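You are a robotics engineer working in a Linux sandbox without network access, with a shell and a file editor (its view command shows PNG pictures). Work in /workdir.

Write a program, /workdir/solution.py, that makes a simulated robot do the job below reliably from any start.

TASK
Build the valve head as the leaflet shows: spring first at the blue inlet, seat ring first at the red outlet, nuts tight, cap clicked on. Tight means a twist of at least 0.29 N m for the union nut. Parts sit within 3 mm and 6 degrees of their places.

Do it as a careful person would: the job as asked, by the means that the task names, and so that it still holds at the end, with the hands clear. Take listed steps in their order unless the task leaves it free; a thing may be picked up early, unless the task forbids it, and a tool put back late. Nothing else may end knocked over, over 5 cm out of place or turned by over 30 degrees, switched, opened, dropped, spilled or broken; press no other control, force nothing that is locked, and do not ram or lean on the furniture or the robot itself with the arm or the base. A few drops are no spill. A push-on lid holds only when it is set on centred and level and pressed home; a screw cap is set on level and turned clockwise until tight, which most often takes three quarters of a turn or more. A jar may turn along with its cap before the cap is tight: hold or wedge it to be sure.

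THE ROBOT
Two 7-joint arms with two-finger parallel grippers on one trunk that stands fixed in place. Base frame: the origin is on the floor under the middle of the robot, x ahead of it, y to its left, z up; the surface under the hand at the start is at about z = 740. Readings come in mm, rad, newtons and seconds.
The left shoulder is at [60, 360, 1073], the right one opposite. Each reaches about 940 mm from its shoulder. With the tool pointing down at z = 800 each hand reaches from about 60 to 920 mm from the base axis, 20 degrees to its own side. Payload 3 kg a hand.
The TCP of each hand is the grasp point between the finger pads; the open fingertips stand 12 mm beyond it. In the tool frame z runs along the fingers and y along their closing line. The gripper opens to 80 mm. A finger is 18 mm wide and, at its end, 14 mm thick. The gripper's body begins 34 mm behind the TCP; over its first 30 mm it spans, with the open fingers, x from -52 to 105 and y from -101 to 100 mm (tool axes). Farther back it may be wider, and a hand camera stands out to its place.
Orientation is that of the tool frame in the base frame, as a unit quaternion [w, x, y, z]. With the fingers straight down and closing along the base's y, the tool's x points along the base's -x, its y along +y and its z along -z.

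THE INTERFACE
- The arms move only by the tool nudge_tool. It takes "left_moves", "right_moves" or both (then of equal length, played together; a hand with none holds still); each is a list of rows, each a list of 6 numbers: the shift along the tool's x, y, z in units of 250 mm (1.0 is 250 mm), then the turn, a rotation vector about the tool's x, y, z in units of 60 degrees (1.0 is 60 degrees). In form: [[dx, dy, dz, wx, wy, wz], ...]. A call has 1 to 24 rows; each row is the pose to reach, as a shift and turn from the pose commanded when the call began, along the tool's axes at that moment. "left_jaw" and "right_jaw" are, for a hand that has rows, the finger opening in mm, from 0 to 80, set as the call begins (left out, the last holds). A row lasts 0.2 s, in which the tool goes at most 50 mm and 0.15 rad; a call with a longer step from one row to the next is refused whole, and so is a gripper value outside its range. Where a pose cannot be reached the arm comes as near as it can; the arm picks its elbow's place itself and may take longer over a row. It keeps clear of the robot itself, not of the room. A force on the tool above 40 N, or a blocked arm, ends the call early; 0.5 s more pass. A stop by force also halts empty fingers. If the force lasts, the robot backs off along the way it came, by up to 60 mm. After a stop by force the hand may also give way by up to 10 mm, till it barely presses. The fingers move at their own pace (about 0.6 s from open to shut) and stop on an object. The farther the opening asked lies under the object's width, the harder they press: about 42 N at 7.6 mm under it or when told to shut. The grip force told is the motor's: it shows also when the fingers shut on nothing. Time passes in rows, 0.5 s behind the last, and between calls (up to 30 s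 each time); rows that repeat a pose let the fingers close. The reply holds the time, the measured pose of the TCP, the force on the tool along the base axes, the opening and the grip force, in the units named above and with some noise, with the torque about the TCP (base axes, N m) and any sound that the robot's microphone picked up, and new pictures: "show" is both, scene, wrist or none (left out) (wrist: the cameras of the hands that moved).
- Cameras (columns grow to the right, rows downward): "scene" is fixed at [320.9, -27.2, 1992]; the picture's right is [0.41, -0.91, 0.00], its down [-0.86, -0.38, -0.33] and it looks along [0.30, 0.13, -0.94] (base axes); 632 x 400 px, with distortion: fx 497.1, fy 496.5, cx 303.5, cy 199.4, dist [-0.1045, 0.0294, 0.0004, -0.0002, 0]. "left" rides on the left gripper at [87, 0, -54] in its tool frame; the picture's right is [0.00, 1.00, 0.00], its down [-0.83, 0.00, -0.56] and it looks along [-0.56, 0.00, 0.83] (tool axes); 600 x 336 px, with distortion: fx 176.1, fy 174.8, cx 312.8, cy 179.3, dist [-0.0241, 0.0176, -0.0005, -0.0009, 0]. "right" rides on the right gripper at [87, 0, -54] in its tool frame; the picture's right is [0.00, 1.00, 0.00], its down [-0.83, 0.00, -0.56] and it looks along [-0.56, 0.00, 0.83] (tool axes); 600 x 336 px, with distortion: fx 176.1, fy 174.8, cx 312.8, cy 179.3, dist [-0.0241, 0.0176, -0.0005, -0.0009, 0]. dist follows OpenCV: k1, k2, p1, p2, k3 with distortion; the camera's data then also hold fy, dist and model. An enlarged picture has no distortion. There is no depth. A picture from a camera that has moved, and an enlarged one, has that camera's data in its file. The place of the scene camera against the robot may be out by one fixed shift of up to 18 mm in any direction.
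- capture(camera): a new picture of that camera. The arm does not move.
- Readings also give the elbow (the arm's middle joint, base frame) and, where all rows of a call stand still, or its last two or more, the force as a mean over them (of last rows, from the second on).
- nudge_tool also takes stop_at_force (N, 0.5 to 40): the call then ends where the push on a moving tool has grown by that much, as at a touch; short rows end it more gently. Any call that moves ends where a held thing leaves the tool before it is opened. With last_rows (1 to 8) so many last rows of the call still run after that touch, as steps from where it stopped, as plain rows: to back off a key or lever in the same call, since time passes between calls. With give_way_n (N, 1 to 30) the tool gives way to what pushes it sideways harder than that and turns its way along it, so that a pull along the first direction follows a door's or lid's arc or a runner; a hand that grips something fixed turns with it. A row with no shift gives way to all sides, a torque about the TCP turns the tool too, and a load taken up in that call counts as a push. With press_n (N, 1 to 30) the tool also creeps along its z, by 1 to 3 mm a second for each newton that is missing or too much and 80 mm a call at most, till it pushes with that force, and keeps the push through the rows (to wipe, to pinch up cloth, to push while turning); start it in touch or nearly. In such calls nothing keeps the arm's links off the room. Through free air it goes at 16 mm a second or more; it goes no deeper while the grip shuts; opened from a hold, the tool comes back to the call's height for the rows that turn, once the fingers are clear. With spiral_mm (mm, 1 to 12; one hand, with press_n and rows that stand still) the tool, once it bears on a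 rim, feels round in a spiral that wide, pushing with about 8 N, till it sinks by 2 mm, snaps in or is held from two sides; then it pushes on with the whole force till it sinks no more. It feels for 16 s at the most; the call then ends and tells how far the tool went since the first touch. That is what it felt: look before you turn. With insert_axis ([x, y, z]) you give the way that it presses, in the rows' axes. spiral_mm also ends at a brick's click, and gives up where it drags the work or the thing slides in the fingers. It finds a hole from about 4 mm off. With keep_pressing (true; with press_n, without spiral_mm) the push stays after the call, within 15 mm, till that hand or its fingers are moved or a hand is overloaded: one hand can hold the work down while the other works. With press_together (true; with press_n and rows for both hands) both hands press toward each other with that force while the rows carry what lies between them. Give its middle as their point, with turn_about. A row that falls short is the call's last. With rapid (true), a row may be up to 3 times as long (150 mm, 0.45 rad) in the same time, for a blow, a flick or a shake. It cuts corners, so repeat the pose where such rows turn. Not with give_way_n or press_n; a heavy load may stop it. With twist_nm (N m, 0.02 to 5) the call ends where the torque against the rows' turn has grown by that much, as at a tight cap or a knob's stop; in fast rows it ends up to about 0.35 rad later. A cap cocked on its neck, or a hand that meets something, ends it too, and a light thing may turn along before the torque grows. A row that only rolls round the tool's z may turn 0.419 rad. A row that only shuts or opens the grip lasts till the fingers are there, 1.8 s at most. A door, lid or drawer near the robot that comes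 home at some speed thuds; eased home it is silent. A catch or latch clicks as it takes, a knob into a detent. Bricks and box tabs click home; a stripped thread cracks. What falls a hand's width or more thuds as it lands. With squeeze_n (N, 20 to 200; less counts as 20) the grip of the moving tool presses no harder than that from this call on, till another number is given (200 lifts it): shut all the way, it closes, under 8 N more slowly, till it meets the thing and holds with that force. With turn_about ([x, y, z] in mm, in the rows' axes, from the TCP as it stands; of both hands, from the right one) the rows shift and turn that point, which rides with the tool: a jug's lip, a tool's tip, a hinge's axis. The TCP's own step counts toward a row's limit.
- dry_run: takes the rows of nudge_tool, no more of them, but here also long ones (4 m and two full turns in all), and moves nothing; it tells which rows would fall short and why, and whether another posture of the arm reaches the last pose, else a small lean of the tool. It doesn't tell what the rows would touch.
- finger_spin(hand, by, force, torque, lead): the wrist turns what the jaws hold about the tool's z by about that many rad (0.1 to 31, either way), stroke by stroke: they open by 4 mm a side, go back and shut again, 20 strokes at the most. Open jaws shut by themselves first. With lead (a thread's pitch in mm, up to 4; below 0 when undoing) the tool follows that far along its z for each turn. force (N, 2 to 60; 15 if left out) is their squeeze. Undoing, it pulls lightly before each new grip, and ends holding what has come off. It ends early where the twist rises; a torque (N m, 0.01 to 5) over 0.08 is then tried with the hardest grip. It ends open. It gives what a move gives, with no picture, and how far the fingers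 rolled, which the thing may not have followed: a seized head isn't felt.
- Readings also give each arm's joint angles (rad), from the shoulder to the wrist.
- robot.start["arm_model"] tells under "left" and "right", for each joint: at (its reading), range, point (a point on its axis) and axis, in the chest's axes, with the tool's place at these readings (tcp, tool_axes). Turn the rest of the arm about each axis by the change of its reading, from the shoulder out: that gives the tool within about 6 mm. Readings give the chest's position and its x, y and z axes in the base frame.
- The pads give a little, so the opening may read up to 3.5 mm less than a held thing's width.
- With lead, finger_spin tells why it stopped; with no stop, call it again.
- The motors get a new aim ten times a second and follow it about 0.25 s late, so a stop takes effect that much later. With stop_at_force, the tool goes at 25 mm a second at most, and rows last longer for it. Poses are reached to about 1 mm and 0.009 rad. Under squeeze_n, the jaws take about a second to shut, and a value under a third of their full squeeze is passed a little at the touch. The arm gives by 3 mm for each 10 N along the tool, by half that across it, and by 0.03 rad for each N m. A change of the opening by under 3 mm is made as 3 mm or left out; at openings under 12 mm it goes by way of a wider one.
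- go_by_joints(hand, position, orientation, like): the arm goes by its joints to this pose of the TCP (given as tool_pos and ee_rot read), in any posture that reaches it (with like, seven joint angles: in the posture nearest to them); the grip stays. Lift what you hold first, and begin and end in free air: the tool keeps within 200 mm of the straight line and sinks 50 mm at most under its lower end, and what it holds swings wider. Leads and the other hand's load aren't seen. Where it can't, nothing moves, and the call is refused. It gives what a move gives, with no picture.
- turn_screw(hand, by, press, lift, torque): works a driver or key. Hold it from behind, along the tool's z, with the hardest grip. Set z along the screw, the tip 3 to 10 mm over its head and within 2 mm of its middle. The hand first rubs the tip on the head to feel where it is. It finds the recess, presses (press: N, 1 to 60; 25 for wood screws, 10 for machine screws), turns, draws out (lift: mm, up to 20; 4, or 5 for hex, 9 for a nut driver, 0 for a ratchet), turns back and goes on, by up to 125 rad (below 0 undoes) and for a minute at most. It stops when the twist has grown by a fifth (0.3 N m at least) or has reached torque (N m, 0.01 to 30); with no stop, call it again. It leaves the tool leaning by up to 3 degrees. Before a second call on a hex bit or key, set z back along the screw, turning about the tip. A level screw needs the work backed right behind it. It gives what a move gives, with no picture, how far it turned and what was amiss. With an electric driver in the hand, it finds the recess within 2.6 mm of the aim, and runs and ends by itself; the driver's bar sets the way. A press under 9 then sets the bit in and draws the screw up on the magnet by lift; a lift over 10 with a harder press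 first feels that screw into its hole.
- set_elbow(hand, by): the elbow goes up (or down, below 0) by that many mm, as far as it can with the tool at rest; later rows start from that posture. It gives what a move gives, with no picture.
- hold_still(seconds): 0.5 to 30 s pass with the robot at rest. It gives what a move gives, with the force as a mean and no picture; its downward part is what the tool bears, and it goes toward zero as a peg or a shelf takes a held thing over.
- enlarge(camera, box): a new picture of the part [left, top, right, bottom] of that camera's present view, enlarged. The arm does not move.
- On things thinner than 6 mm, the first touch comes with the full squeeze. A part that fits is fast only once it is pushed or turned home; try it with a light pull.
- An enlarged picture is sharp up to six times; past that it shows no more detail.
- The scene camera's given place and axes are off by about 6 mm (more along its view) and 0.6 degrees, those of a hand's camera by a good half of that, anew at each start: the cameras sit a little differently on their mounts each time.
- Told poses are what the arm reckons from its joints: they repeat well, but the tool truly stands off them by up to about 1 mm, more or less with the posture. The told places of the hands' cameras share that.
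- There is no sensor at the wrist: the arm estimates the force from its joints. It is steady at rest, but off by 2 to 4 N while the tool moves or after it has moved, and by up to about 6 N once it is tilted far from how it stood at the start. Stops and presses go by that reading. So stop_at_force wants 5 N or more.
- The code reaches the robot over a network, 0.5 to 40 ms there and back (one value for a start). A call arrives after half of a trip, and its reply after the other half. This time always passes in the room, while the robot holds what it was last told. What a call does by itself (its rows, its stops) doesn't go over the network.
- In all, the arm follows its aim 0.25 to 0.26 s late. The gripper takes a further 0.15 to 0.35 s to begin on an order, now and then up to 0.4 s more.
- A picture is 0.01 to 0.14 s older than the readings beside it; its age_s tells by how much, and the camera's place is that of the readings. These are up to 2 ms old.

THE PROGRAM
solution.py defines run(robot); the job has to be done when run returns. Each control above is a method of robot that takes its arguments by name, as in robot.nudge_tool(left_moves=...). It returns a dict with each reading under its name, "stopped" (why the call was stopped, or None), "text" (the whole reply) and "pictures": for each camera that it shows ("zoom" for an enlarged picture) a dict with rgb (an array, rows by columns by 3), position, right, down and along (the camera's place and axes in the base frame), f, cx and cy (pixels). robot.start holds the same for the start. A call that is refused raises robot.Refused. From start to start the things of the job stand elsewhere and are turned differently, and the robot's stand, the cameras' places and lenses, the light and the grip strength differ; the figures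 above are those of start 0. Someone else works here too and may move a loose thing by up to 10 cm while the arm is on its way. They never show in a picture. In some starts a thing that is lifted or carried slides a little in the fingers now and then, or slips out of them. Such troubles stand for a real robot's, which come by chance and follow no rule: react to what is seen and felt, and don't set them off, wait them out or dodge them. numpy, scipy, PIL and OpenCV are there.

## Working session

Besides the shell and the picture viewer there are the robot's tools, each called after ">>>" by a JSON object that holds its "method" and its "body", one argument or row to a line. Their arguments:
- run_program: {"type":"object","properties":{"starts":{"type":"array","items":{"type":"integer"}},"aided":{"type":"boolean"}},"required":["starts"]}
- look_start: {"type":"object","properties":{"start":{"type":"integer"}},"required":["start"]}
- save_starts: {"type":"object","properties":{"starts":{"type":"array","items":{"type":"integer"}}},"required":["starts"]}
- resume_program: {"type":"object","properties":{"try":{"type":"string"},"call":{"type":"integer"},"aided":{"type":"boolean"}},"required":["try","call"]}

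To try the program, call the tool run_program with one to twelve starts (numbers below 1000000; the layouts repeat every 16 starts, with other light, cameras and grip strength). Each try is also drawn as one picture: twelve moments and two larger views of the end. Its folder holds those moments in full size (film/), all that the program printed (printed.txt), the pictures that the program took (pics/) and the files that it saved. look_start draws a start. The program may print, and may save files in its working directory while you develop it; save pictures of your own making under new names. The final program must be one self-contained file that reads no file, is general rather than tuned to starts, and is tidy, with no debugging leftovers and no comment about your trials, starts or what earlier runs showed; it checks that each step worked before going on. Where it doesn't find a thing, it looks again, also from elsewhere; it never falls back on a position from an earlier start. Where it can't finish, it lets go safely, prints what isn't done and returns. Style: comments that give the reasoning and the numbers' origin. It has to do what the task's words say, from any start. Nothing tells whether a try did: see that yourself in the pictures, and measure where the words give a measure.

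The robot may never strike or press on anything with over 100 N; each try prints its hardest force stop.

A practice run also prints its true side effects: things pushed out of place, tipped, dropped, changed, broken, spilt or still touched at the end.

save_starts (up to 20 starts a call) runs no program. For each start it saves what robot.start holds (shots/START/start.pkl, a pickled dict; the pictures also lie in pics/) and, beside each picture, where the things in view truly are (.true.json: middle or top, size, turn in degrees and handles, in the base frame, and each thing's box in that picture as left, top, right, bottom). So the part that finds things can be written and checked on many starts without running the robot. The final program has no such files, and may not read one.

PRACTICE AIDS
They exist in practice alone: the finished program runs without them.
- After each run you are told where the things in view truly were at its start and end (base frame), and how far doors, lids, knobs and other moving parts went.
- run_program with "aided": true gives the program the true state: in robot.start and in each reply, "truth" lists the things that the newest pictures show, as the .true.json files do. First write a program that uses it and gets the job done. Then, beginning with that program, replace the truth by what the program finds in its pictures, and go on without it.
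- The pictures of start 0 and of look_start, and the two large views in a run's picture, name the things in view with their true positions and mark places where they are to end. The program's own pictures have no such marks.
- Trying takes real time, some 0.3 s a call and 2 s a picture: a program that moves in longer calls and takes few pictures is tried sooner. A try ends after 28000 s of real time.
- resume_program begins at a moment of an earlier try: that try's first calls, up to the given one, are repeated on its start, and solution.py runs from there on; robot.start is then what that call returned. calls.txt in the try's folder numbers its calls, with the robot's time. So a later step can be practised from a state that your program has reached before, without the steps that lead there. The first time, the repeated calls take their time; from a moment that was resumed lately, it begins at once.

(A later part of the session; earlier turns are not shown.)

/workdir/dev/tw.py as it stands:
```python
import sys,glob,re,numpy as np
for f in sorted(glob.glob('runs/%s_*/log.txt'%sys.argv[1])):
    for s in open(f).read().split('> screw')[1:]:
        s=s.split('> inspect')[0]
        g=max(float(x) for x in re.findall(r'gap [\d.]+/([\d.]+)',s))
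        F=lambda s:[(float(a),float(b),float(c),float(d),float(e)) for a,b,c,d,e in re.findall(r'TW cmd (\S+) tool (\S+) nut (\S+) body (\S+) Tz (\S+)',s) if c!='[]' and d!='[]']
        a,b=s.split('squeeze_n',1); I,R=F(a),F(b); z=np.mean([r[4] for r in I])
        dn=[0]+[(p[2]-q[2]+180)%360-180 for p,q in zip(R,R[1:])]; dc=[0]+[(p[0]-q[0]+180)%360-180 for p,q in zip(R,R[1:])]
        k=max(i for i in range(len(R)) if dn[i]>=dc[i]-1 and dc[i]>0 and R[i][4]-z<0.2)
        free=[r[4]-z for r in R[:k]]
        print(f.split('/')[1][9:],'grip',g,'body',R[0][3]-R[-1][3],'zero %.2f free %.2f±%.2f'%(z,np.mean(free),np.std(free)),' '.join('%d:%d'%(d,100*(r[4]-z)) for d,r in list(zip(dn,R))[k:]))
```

>>> {"method": "run_program", "body": {
  "starts": [24,42,43,36,49,51,57],
  "aided": true
}}

```text
start 24: the program ran to its end; ended at 1692 s after 1235 calls; force stops 0; side effects: none; picture: runs/051_start24/film.png
truly, at the start (base frame, mm): valve head body middle [642.0, -50.0, 773.0], turned -10.0 degrees; valve spring middle [618.0, 184.0, 750.0], turned -61.0 degrees; valve ball middle [707.0, 27.0, 751.0], turned 20.0 degrees; seat ring middle [743.0, 217.0, 746.0], turned -69.0 degrees; red gasket middle [837.0, 112.0, 756.0], turned -90.0 degrees; seat ring middle [840.0, 280.0, 746.0], turned 30.0 degrees; valve ball middle [764.0, -40.0, 751.0], turned 94.0 degrees; valve spring middle [668.0, 303.0, 750.0], turned -59.0 degrees; red gasket middle [826.0, 38.0, 753.0], turned -91.0 degrees; barbed hose tail middle [705.0, 121.0, 762.0], turned -119.0 degrees; filling nozzle middle [597.0, 254.0, 767.0], turned 49.0 degrees; union nut middle [490.0, 301.0, 749.0], turned 57.0 degrees; union nut middle [651.0, 420.0, 749.0], turned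 -23.0 degrees; nozzle cap middle [842.0, 218.0, 750.0], turned -177.0 degrees; coil nut middle [667.0, -207.0, 746.0], turned -90.0 degrees; coil nut middle [742.0, -207.0, 746.0], turned -90.0 degrees
truly, at the end (base frame, mm): valve head body middle [643.0, -50.0, 773.0], turned -10.0 degrees; valve spring middle [597.0, -50.0, 764.0], turned -28.0 degrees; valve ball middle [687.0, -65.0, 773.0], turned 127.0 degrees; seat ring middle [687.0, -65.0, 760.0], turned -71.0 degrees; red gasket middle [597.0, -50.0, 802.0], turned 10.0 degrees; seat ring middle [596.0, -50.0, 793.0], turned -22.0 degrees; valve ball middle [597.0, -50.0, 781.0], turned 83.0 degrees; valve spring middle [688.0, -65.0, 789.0], turned -65.0 degrees; red gasket middle [687.0, -65.0, 802.0], turned -101.0 degrees; barbed hose tail middle [597.0, -50.0, 827.0], turned -160.0 degrees; filling nozzle middle [688.0, -65.0, 831.0], turned 50.0 degrees; union nut middle [687.0, -65.0, 807.0], turned 105.0 degrees; union nut middle [597.0, -49.0, 807.0], turned -38.0 degrees; nozzle cap middle [688.0, -65.0, 854.0], turned -177.0 degrees; coil nut middle [667.0, -207.0, 746.0], turned -90.0 degrees
Trying again: there was no room to take the gasket.
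Trying again: the fingers did not close on the gasket as they should.
Trying again: the fingers did not close on the gasket as they should.
Trying again: the gasket slipped out of the fingers.
Trying again: there was no room to take the gasket.
Trying again: the gasket slipped out of the fingers.
Trying again: the gasket slipped out of the fingers.
Trying again: the arm was stopped on its way.
The valve head is built.
FINAL [('d body', 773, 0), ('spring', 764, 0), ('e ball', 773, 118), ('t ring', 760, 0), ('gasket', 802, 0), ('t ring', 793, 3), ('e ball', 781, 47), ('spring', 789, 2), ('gasket', 802, 0), ('e tail', 827, 0), ('nozzle', 831, 0), ('on nut', 807, 0), ('on nut', 807, 0), ('le cap', 854, 0)]

start 42: the program ran to its end; ended at 1189 s after 891 calls; force stops 0; side effects: none; picture: runs/051_start42/film.png
truly, at the start (base frame, mm): valve head body middle [584.0, 37.0, 773.0], turned -146.0 degrees; valve spring middle [614.0, 193.0, 750.0], turned -71.0 degrees; valve ball middle [828.0, -186.0, 751.0], turned 131.0 degrees; seat ring middle [694.0, 153.0, 746.0], turned -66.0 degrees; red gasket middle [784.0, 118.0, 756.0], turned -85.0 degrees; seat ring middle [743.0, 264.0, 746.0], turned -96.0 degrees; valve ball middle [728.0, -74.0, 751.0], turned 0.0 degrees; valve spring middle [578.0, 293.0, 750.0], turned 91.0 degrees; red gasket middle [790.0, 52.0, 756.0], turned -71.0 degrees; barbed hose tail middle [555.0, 197.0, 762.0], turned -143.0 degrees; filling nozzle middle [833.0, 248.0, 767.0], turned 80.0 degrees; union nut middle [594.0, 445.0, 749.0], turned -145.0 degrees; union nut middle [732.0, 407.0, 749.0], turned -78.0 degrees; nozzle cap middle [803.0, 414.0, 750.0], turned 87.0 degrees; coil nut middle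 [617.0, -207.0, 746.0], turned -90.0 degrees
truly, at the end (base frame, mm): valve head body middle [585.0, 36.0, 773.0], turned -146.0 degrees; valve spring middle [619.0, 67.0, 764.0], turned 179.0 degrees; valve ball middle [543.0, 16.0, 773.0], turned -24.0 degrees; seat ring middle [543.0, 16.0, 760.0], turned -69.0 degrees; red gasket middle [543.0, 16.0, 802.0], turned -144.0 degrees; seat ring middle [619.0, 68.0, 793.0], turned -100.0 degrees; valve ball middle [619.0, 67.0, 781.0], turned -58.0 degrees; valve spring middle [543.0, 17.0, 789.0], turned 79.0 degrees; red gasket middle [619.0, 68.0, 802.0], turned -120.0 degrees; barbed hose tail middle [619.0, 68.0, 827.0], turned -150.0 degrees; filling nozzle middle [543.0, 16.0, 831.0], turned -45.0 degrees; union nut middle [543.0, 16.0, 807.0], turned 17.0 degrees; union nut middle [619.0, 68.0, 807.0], turned -37.0 degrees; nozzle cap middle [543.0, 16.0, 853.0], turned 71.0 degrees; coil nut middle [617.0, -207.0, 746.0], turned -90.0 degrees; blue valve middle [742.0, -367.0, 773.0], turned -90.0 degrees
The valve head is built.
FINAL [('d body', 773, 0), ('spring', 764, 0), ('e ball', 773, 49), ('t ring', 760, 0), ('gasket', 802, 0), ('t ring', 793, 3), ('e ball', 781, 17), ('spring', 789, 3), ('gasket', 802, 0), ('e tail', 827, 0), ('nozzle', 831, 0), ('on nut', 807, 0), ('on nut', 807, 0), ('le cap', 853, 0)]

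start 43: the program ran to its end; ended at 2181 s after 1662 calls; force stops 0; side effects: none; picture: runs/051_start43/film.png
truly, at the start (base frame, mm): valve head body middle [506.0, -32.0, 773.0], turned 110.0 degrees; valve spring middle [589.0, 214.0, 750.0], turned -126.0 degrees; valve ball middle [601.0, -92.0, 751.0], turned 172.0 degrees; seat ring middle [591.0, 101.0, 746.0], turned -121.0 degrees; red gasket middle [733.0, 114.0, 756.0], turned -88.0 degrees; seat ring middle [753.0, 239.0, 746.0], turned -133.0 degrees; valve ball middle [756.0, -154.0, 751.0], turned 122.0 degrees; valve spring middle [544.0, 295.0, 750.0], turned -70.0 degrees; red gasket middle [738.0, 2.0, 748.0], turned -102.0 degrees; barbed hose tail middle [700.0, 446.0, 762.0], turned -60.0 degrees; filling nozzle middle [631.0, 336.0, 767.0], turned -10.0 degrees; union nut middle [460.0, 236.0, 749.0], turned -30.0 degrees; union nut middle [514.0, 412.0, 749.0], turned -177.0 degrees; nozzle cap middle [824.0, 362.0, 750.0], turned 145.0 degrees; coil nut middle [642.0, -207.0, 746.0], turned -90.0 degrees; coil nut middle [567.0, -207.0, 746.0], turned -90.0 degrees
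truly, at the end (base frame, mm): valve head body middle [506.0, -32.0, 773.0], turned 110.0 degrees; valve spring middle [529.0, -72.0, 764.0], turned -147.0 degrees; valve ball middle [529.0, -72.0, 781.0], turned 162.0 degrees; seat ring middle [529.0, -72.0, 793.0], turned -119.0 degrees; red gasket middle [529.0, -72.0, 802.0], turned -148.0 degrees; seat ring middle [497.0, 14.0, 760.0], turned 167.0 degrees; valve ball middle [497.0, 14.0, 773.0], turned -129.0 degrees; valve spring middle [497.0, 14.0, 789.0], turned -68.0 degrees; red gasket middle [743.0, 9.0, 752.0], turned -108.0 degrees; barbed hose tail middle [700.0, 446.0, 762.0], turned -60.0 degrees; filling nozzle middle [631.0, 336.0, 767.0], turned -10.0 degrees; union nut middle [460.0, 236.0, 749.0], turned -30.0 degrees; union nut middle [514.0, 412.0, 749.0], turned -177.0 degrees; nozzle cap middle [824.0, 362.0, 750.0], turned 145.0 degrees; coil nut middle [567.0, -207.0, 746.0], turned -90.0 degrees; blue valve middle [692.0, -367.0, 773.0], turned -90.0 degrees
as they should.
Trying again: the fingers did not close on the gasket as they should.
Trying again: the fingers did not close on the gasket as they should.
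Trying again: the fingers did not close on the gasket as they should.
Trying again: the fingers did not close on the gasket as they should.
Trying again: the fingers did not close on the gasket as they should.
Trying again: the fingers did not close on the gasket as they should.
Trying again: the fingers did not close on the gasket as they should.
Trying again: the fingers did not close on the gasket as they should.
Trying again: the fingers met something above the gasket.
Trying again: the fingers did not close on the gasket as they should.
Trying again: the fingers did not close on the gasket as they should.
Trying again: the fingers did not close on the gasket as they should.
Trying again: the fingers did not close on the gasket as they should.
Trying again: the gasket slipped out of the fingers.
Trying again: the fingers did not close on the gasket as they should.
Trying again: the fingers did not close on the gasket as they should.
Trying again: the fingers did not close on the gasket as they should.
Trying again: the fingers did not close on the gasket as they should.
Trying again: the fingers did not close on the gasket as they should.
Trying again: the fingers did not close on the gasket as they should.
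Trying again: the fingers did not close on the gasket as they should.
Trying again: the fingers did not close on the gasket as they should.
Trying again: the fingers did not close on the gasket as they should.
Trying again: the gasket slipped out of the fingers.
Trying again: the fingers did not close on the gasket as they should.
Trying again: the fingers did not close on the gasket as they should.
Trying again: the fingers did not close on the gasket as they should.
Trying again: the fingers did not close on the gasket as they should.
Trying again: the fingers did not close on the gasket as they should.
Trying again: the fingers did not close on the gasket as they should.
Trying again: the fingers did not close on the gasket as they should.
Trying again: the fingers did not close on the gasket as they should.
Trying again: the fingers did not close on the gasket as they should.
Giving up: the gasket could not be fitted to the red port. Not done: gasket at the red port, hose tail at the blue port, nozzle at the red port, union nut at the red port, union nut at the blue port, cap at the red port

start 36: the program ran to its end; ended at 1044 s after 779 calls; force stops 0; side effects: none; picture: runs/051_start36/film.png
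truly, at the start (base frame, mm): valve head body middle [487.0, 2.0, 773.0], turned -52.0 degrees; valve spring middle [586.0, 154.0, 750.0], turned -104.0 degrees; valve ball middle [690.0, 179.0, 751.0], turned -96.0 degrees; seat ring middle [639.0, 59.0, 746.0], turned 155.0 degrees; red gasket middle [737.0, 112.0, 756.0], turned -90.0 degrees; seat ring middle [658.0, 205.0, 746.0], turned -130.0 degrees; valve ball middle [616.0, -37.0, 751.0], turned -165.0 degrees; valve spring middle [511.0, 299.0, 750.0], turned -88.0 degrees; red gasket middle [742.0, -13.0, 752.0], turned -88.0 degrees; barbed hose tail middle [805.0, 69.0, 762.0], turned 51.0 degrees; filling nozzle middle [729.0, 341.0, 767.0], turned -129.0 degrees; union nut middle [584.0, 432.0, 749.0], turned 99.0 degrees; union nut middle [583.0, 347.0, 749.0], turned -160.0 degrees; nozzle cap middle [654.0, 263.0, 750.0], turned -61.0 degrees; coil nut middle [567.0, -207.0, 746.0], turned -90.0 degrees; coil nut middle [642.0, -207.0, 746.0], turned -90.0 degrees
truly, at the end (base frame, mm): valve head body middle [487.0, 3.0, 773.0], turned -52.0 degrees; valve spring middle [454.0, 35.0, 764.0], turned -113.0 degrees; valve ball middle [509.0, -38.0, 773.0], turned -101.0 degrees; seat ring middle [509.0, -38.0, 760.0], turned 153.0 degrees; red gasket middle [509.0, -38.0, 802.0], turned 6.0 degrees; seat ring middle [453.0, 35.0, 793.0], turned -131.0 degrees; valve ball middle [454.0, 35.0, 781.0], turned -167.0 degrees; valve spring middle [510.0, -38.0, 789.0], turned -88.0 degrees; red gasket middle [453.0, 35.0, 802.0], turned -41.0 degrees; barbed hose tail middle [453.0, 35.0, 827.0], turned 19.0 degrees; filling nozzle middle [510.0, -39.0, 831.0], turned -131.0 degrees; union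 nut middle [453.0, 35.0, 807.0], turned 33.0 degrees; union nut middle [510.0, -38.0, 807.0], turned -112.0 degrees; nozzle cap middle [510.0, -39.0, 854.0], turned -63.0 degrees; coil nut middle [567.0, -207.0, 746.0], turned -90.0 degrees; blue valve middle [692.0, -367.0, 773.0], turned -90.0 degrees
Trying again: there was no room to take the gasket.
The valve head is built.
FINAL [('d body', 773, 0), ('spring', 764, 0), ('e ball', 773, 67), ('t ring', 760, 0), ('gasket', 802, 0), ('t ring', 793, 4), ('e ball', 781, 0), ('spring', 789, 2), ('gasket', 802, 0), ('e tail', 827, 0), ('nozzle', 831, 0), ('on nut', 807, 0), ('on nut', 807, 0), ('le cap', 854, 0)]

start 49: the program ran to its end; ended at 1070 s after 817 calls; force stops 1, the hardest at 40 N; side effects: none; picture: runs/051_start49/film.png
truly, at the start (base frame, mm): valve head body middle [496.0, 26.0, 773.0], turned -62.0 degrees; valve spring middle [642.0, 172.0, 750.0], turned 107.0 degrees; valve ball middle [657.0, 90.0, 751.0], turned -81.0 degrees; seat ring middle [618.0, 228.0, 746.0], turned -106.0 degrees; red gasket middle [734.0, 125.0, 756.0], turned -83.0 degrees; seat ring middle [563.0, 338.0, 746.0], turned -16.0 degrees; valve ball middle [596.0, 62.0, 751.0], turned -143.0 degrees; valve spring middle [481.0, 297.0, 750.0], turned -110.0 degrees; red gasket middle [733.0, -6.0, 752.0], turned -72.0 degrees; barbed hose tail middle [717.0, 194.0, 762.0], turned 69.0 degrees; filling nozzle middle [693.0, 257.0, 767.0], turned -171.0 degrees; union nut middle [501.0, 415.0, 749.0], turned -171.0 degrees; union nut middle [666.0, 441.0, 749.0], turned 3.0 degrees; nozzle cap middle [624.0, 351.0, 750.0], turned -9.0 degrees; coil nut middle [717.0, -207.0, 746.0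], turned -90.0 degrees; coil nut middle [642.0, -207.0, 746.0], turned -90.0 degrees
truly, at the end (base frame, mm): valve head body middle [496.0, 26.0, 773.0], turned -62.0 degrees; valve spring middle [468.0, 63.0, 764.0], turned 73.0 degrees; valve ball middle [512.0, -18.0, 773.0], turned -85.0 degrees; seat ring middle [512.0, -18.0, 760.0], turned -137.0 degrees; red gasket middle [511.0, -17.0, 802.0], turned -116.0 degrees; seat ring middle [469.0, 64.0, 793.0], turned -69.0 degrees; valve ball middle [468.0, 63.0, 781.0], turned -85.0 degrees; valve spring middle [512.0, -18.0, 789.0], turned -111.0 degrees; red gasket middle [468.0, 64.0, 802.0], turned 39.0 degrees; barbed hose tail middle [468.0, 63.0, 827.0], turned 66.0 degrees; filling nozzle middle [512.0, -17.0, 831.0], turned -174.0 degrees; union nut middle [512.0, -18.0, 807.0], turned -135.0 degrees; union nut middle [468.0, 63.0, 807.0], turned -84.0 degrees; nozzle cap middle [512.0, -17.0, 854.0], turned -10.0 degrees; coil nut middle [567.0, -207.0, 746.0], turned -90.0 degrees; blue valve middle [692.0, -367.0, 773.0], turned -90.0 degrees
Trying again: the seat ring is not where and as it was thought to be.
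The valve head is built.
FINAL [('d body', 773, 0), ('spring', 764, 0), ('e ball', 773, 6), ('t ring', 760, 0), ('gasket', 802, 0), ('t ring', 793, 4), ('e ball', 781, 2), ('spring', 789, 1), ('gasket', 802, 0), ('e tail', 827, 0), ('nozzle', 831, 0), ('on nut', 807, 0), ('on nut', 807, 0), ('le cap', 854, 0)]

start 51: the program ran to its end; ended at 1098 s after 828 calls; force stops 0; side effects: none; picture: runs/051_start51/film.png
truly, at the start (base frame, mm): valve head body middle [637.0, 78.0, 773.0], turned 84.0 degrees; valve spring middle [727.0, 258.0, 750.0], turned -128.0 degrees; valve ball middle [671.0, 252.0, 751.0], turned -76.0 degrees; seat ring middle [712.0, 189.0, 746.0], turned -3.0 degrees; red gasket middle [788.0, 174.0, 756.0], turned -89.0 degrees; seat ring middle [651.0, 316.0, 746.0], turned 164.0 degrees; valve ball middle [683.0, -28.0, 751.0], turned -92.0 degrees; valve spring middle [575.0, 325.0, 750.0], turned 53.0 degrees; red gasket middle [784.0, 98.0, 756.0], turned -85.0 degrees; barbed hose tail middle [838.0, 272.0, 762.0], turned 82.0 degrees; filling nozzle middle [797.0, 363.0, 767.0], turned 157.0 degrees; union nut middle [502.0, 360.0, 749.0], turned 161.0 degrees; union nut middle [669.0, 459.0, 749.0], turned -18.0 degrees; nozzle cap middle [775.0, 427.0, 750.0], turned -80.0 degrees; coil nut middle [617.0, -157.0, 746.0], turned -90.0 degrees; coil nut middle [692.0, -157.0, 746.0], turned -90.0 degrees
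truly, at the end (base frame, mm): valve head body middle [638.0, 78.0, 773.0], turned 83.0 degrees; valve spring middle [638.0, 31.0, 764.0], turned 175.0 degrees; valve ball middle [650.0, 123.0, 773.0], turned -80.0 degrees; seat ring middle [639.0, 31.0, 793.0], turned -70.0 degrees; red gasket middle [650.0, 123.0, 802.0], turned -126.0 degrees; seat ring middle [650.0, 123.0, 760.0], turned 75.0 degrees; valve spring middle [650.0, 123.0, 789.0], turned 34.0 degrees; barbed hose tail middle [639.0, 32.0, 827.0], turned -5.0 degrees; filling nozzle middle [650.0, 123.0, 831.0], turned 105.0 degrees; union nut middle [650.0, 123.0, 807.0], turned -161.0 degrees; union nut middle [639.0, 31.0, 807.0], turned 51.0 degrees; nozzle cap middle [651.0, 123.0, 854.0], turned -87.0 degrees; coil nut middle [617.0, -157.0, 746.0], turned -90.0 degrees; blue valve middle [742.0, -317.0, 773.0], turned -90.0 degrees
Trying again: the spring has slid in the fingers.
Trying again: the seat ring is not where and as it was thought to be.
The valve head is built.
FINAL [('d body', 773, 0), ('spring', 764, 0), ('e ball', 773, 27), ('t ring', 793, 5), ('gasket', 802, 0), ('t ring', 760, 0), ('e ball', 780, 4), ('spring', 789, 2), ('gasket', 802, 0), ('e tail', 827, 0), ('nozzle', 831, 0), ('on nut', 807, 0), ('on nut', 807, 0), ('le cap', 854, 0)]

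start 57: the program ran to its end; ended at 1042 s after 777 calls; force stops 0; side effects: none; picture: runs/051_start57/film.png
truly, at the start (base frame, mm): valve head body middle [527.0, 168.0, 773.0], turned -162.0 degrees; valve spring middle [606.0, 344.0, 750.0], turned 77.0 degrees; valve ball middle [738.0, 341.0, 751.0], turned -45.0 degrees; seat ring middle [648.0, 239.0, 746.0], turned 97.0 degrees; red gasket middle [738.0, 219.0, 756.0], turned -94.0 degrees; seat ring middle [718.0, 288.0, 746.0], turned 66.0 degrees; valve ball middle [504.0, 21.0, 751.0], turned 65.0 degrees; valve spring middle [613.0, 448.0, 750.0], turned -45.0 degrees; red gasket middle [737.0, 119.0, 755.0], turned -88.0 degrees; barbed hose tail middle [649.0, 72.0, 762.0], turned 44.0 degrees; filling nozzle middle [838.0, 512.0, 767.0], turned -117.0 degrees; union nut middle [527.0, 511.0, 749.0], turned -17.0 degrees; union nut middle [737.0, 518.0, 749.0], turned -179.0 degrees; nozzle cap middle [693.0, 418.0, 750.0], turned -72.0 degrees; coil nut middle [567.0, -107.0, 746.0], turned -90.0 degrees; coil nut middle [642.0, -107.0, 746.0], turned -90.0 degrees
truly, at the end (base frame, mm): valve head body middle [527.0, 168.0, 773.0], turned -162.0 degrees; valve spring middle [569.0, 189.0, 764.0], turned -62.0 degrees; valve ball middle [481.0, 161.0, 773.0], turned -62.0 degrees; seat ring middle [481.0, 161.0, 760.0], turned -107.0 degrees; red gasket middle [569.0, 189.0, 802.0], turned 143.0 degrees; seat ring middle [569.0, 189.0, 793.0], turned -66.0 degrees; valve ball middle [569.0, 189.0, 781.0], turned -41.0 degrees; valve spring middle [480.0, 161.0, 789.0], turned 110.0 degrees; barbed hose tail middle [569.0, 188.0, 827.0], turned -138.0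 degrees; filling nozzle middle [480.0, 161.0, 831.0], turned 164.0 degrees; union nut middle [481.0, 161.0, 807.0], turned -4.0 degrees; union nut middle [569.0, 189.0, 807.0], turned -167.0 degrees; nozzle cap middle [480.0, 161.0, 854.0], turned 86.0 degrees; blue valve middle [692.0, -267.0, 773.0], turned -90.0 degrees; coil nut middle [567.0, -107.0, 746.0], turned -90.0 degrees
The valve head is built.
FINAL [('d body', 773, 0), ('spring', 764, 0), ('e ball', 773, 3), ('t ring', 760, 0), ('gasket', 802, 0), ('t ring', 793, 3), ('e ball', 781, 13), ('spring', 789, 3), ('gasket', 802, 0), ('e tail', 827, 0), ('nozzle', 831, 0), ('on nut', 807, 0), ('on nut', 807, 0), ('le cap', 854, 0)]
```

```bash
cd /workdir; python dev/tw.py 051; tail -qn1 runs/051_*/log.txt
```

```text
24 grip 28.7 body 0.0 zero 0.17 free -0.02±0.10 7:4 6:24 3:39 2:60
24 grip 28.8 body 0.0 zero 0.20 free 0.09±0.14 6:8 7:20 3:31 3:47 2:40 0:46 0:53 1:44 0:15 0:44 2:73
36 grip 45.6 body 0.0 zero 0.10 free 0.03±0.12 7:-1 5:11 5:22 2:47 2:57
36 grip 45.8 body 0.0 zero 0.01 free -0.08±0.06 7:-3 7:17 2:28 3:43 3:73
42 grip 21.6 body 0.0 zero -0.01 free 0.04±0.06 7:7 3:0 5:27 2:25 2:35 2:36 0:44 0:16 0:32 1:23 0:13 0:26 0:33
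42 grip 21.6 body 0.0 zero -0.03 free 0.02±0.07 7:10 6:11 4:21 1:19 0:13 2:27 2:46 1:39 0:33 1:20 0:19 0:22 0:5 0:41 0:46
49 grip 33.4 body 1.0 zero 0.11 free 0.07±0.08 6:18 1:22 2:28 3:52 2:49
49 grip 33.6 body 0.0 zero 0.15 free 0.03±0.07 7:8 6:28 2:34 1:32 0:35 0:-4 2:48 2:67
51 grip 33.6 body 0.0 zero 0.16 free 0.10±0.09 7:7 6:9 1:49 0:38 1:42 2:52 2:64
51 grip 33.5 body 0.0 zero 0.17 free 0.07±0.07 7:12 4:28 2:44 2:48 2:67
57 grip 32.7 body 0.0 zero -0.06 free 0.02±0.07 6:6 5:50 2:59
57 grip 32.6 body 0.0 zero -0.05 free 0.02±0.06 7:14 1:12 2:53 2:74
elbow max 415.9 calls 1235 real 952.9665822982788 cpu 112.051031906 rss 442
elbow max 417.9 calls 779 real 664.2568080425262 cpu 50.419173469 rss 444
elbow max 417.2 calls 891 real 760.5444626808167 cpu 51.054225993 rss 471
elbow max 415.0 calls 1662 real 900.5275585651398 cpu 146.643544455 rss 495
elbow max 418.0 calls 817 real 703.0293433666229 cpu 56.44218118 rss 432
elbow max 408.9 calls 828 real 785.3544704914093 cpu 51.767590852 rss 452
elbow max 413.0 calls 777 real 651.9528424739838 cpu 45.623159293 rss 467
```

```bash
cd /workdir; wc -l src/*.py; ls runs | tail -20; cat dev/e.py; cat dev/c.sh; cat mk.sh
```

```text
   453 src/a_vision.py
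   277 src/b_robot.py
   244 src/c_bench.py
   854 src/d_job.py
   128 src/z_debug.py
  1956 total
042_start43
042_start45
042_start47
043_start47
044_start47
045_start47
046_start47
047_start47
048_start47
049_start14
049_start15
050_start14
050_start15
051_start24
051_start36
051_start42
051_start43
051_start49
051_start51
051_start57
def edit(path):
    global S, P
    P=path; S=open(path).read()
def sub(a,b):
    global S
    assert S.count(a)==1,(S.count(a),a)
    S=S.replace(a,b); open(P,'w').write(S)
def cut(a,b,new):
    global S
    assert S.count(a)==1,(S.count(a),a)
    i=S.index(a); j=S.index(b,i); S=S[:i]+new+S[j:]; open(P,'w').write(S)
c () 
{ 
    sed -n "$2,$3p" runs/$1/log.txt | sed 's/ el \[[^]]*\]//; s/ real [0-9]*//; s/stopped in row/row/; s/ (left hand)//; s/the force on the tool changed by.*/FORCE/; s/{.stop_at_force.: [0-9.]*}/feel/; s/^ *//' | cut -c1-165
}
#!/bin/bash
# dev build: with the debug wrapper (and an experiment file, if given); "final": without
cd /workdir; if [ "$1" = final ]; then cat src/[a-y]_*.py > solution.py; else cat src/[a-z]_*.py $1 > solution.py; fi; python -m py_compile solution.py && wc -l solution.py
```

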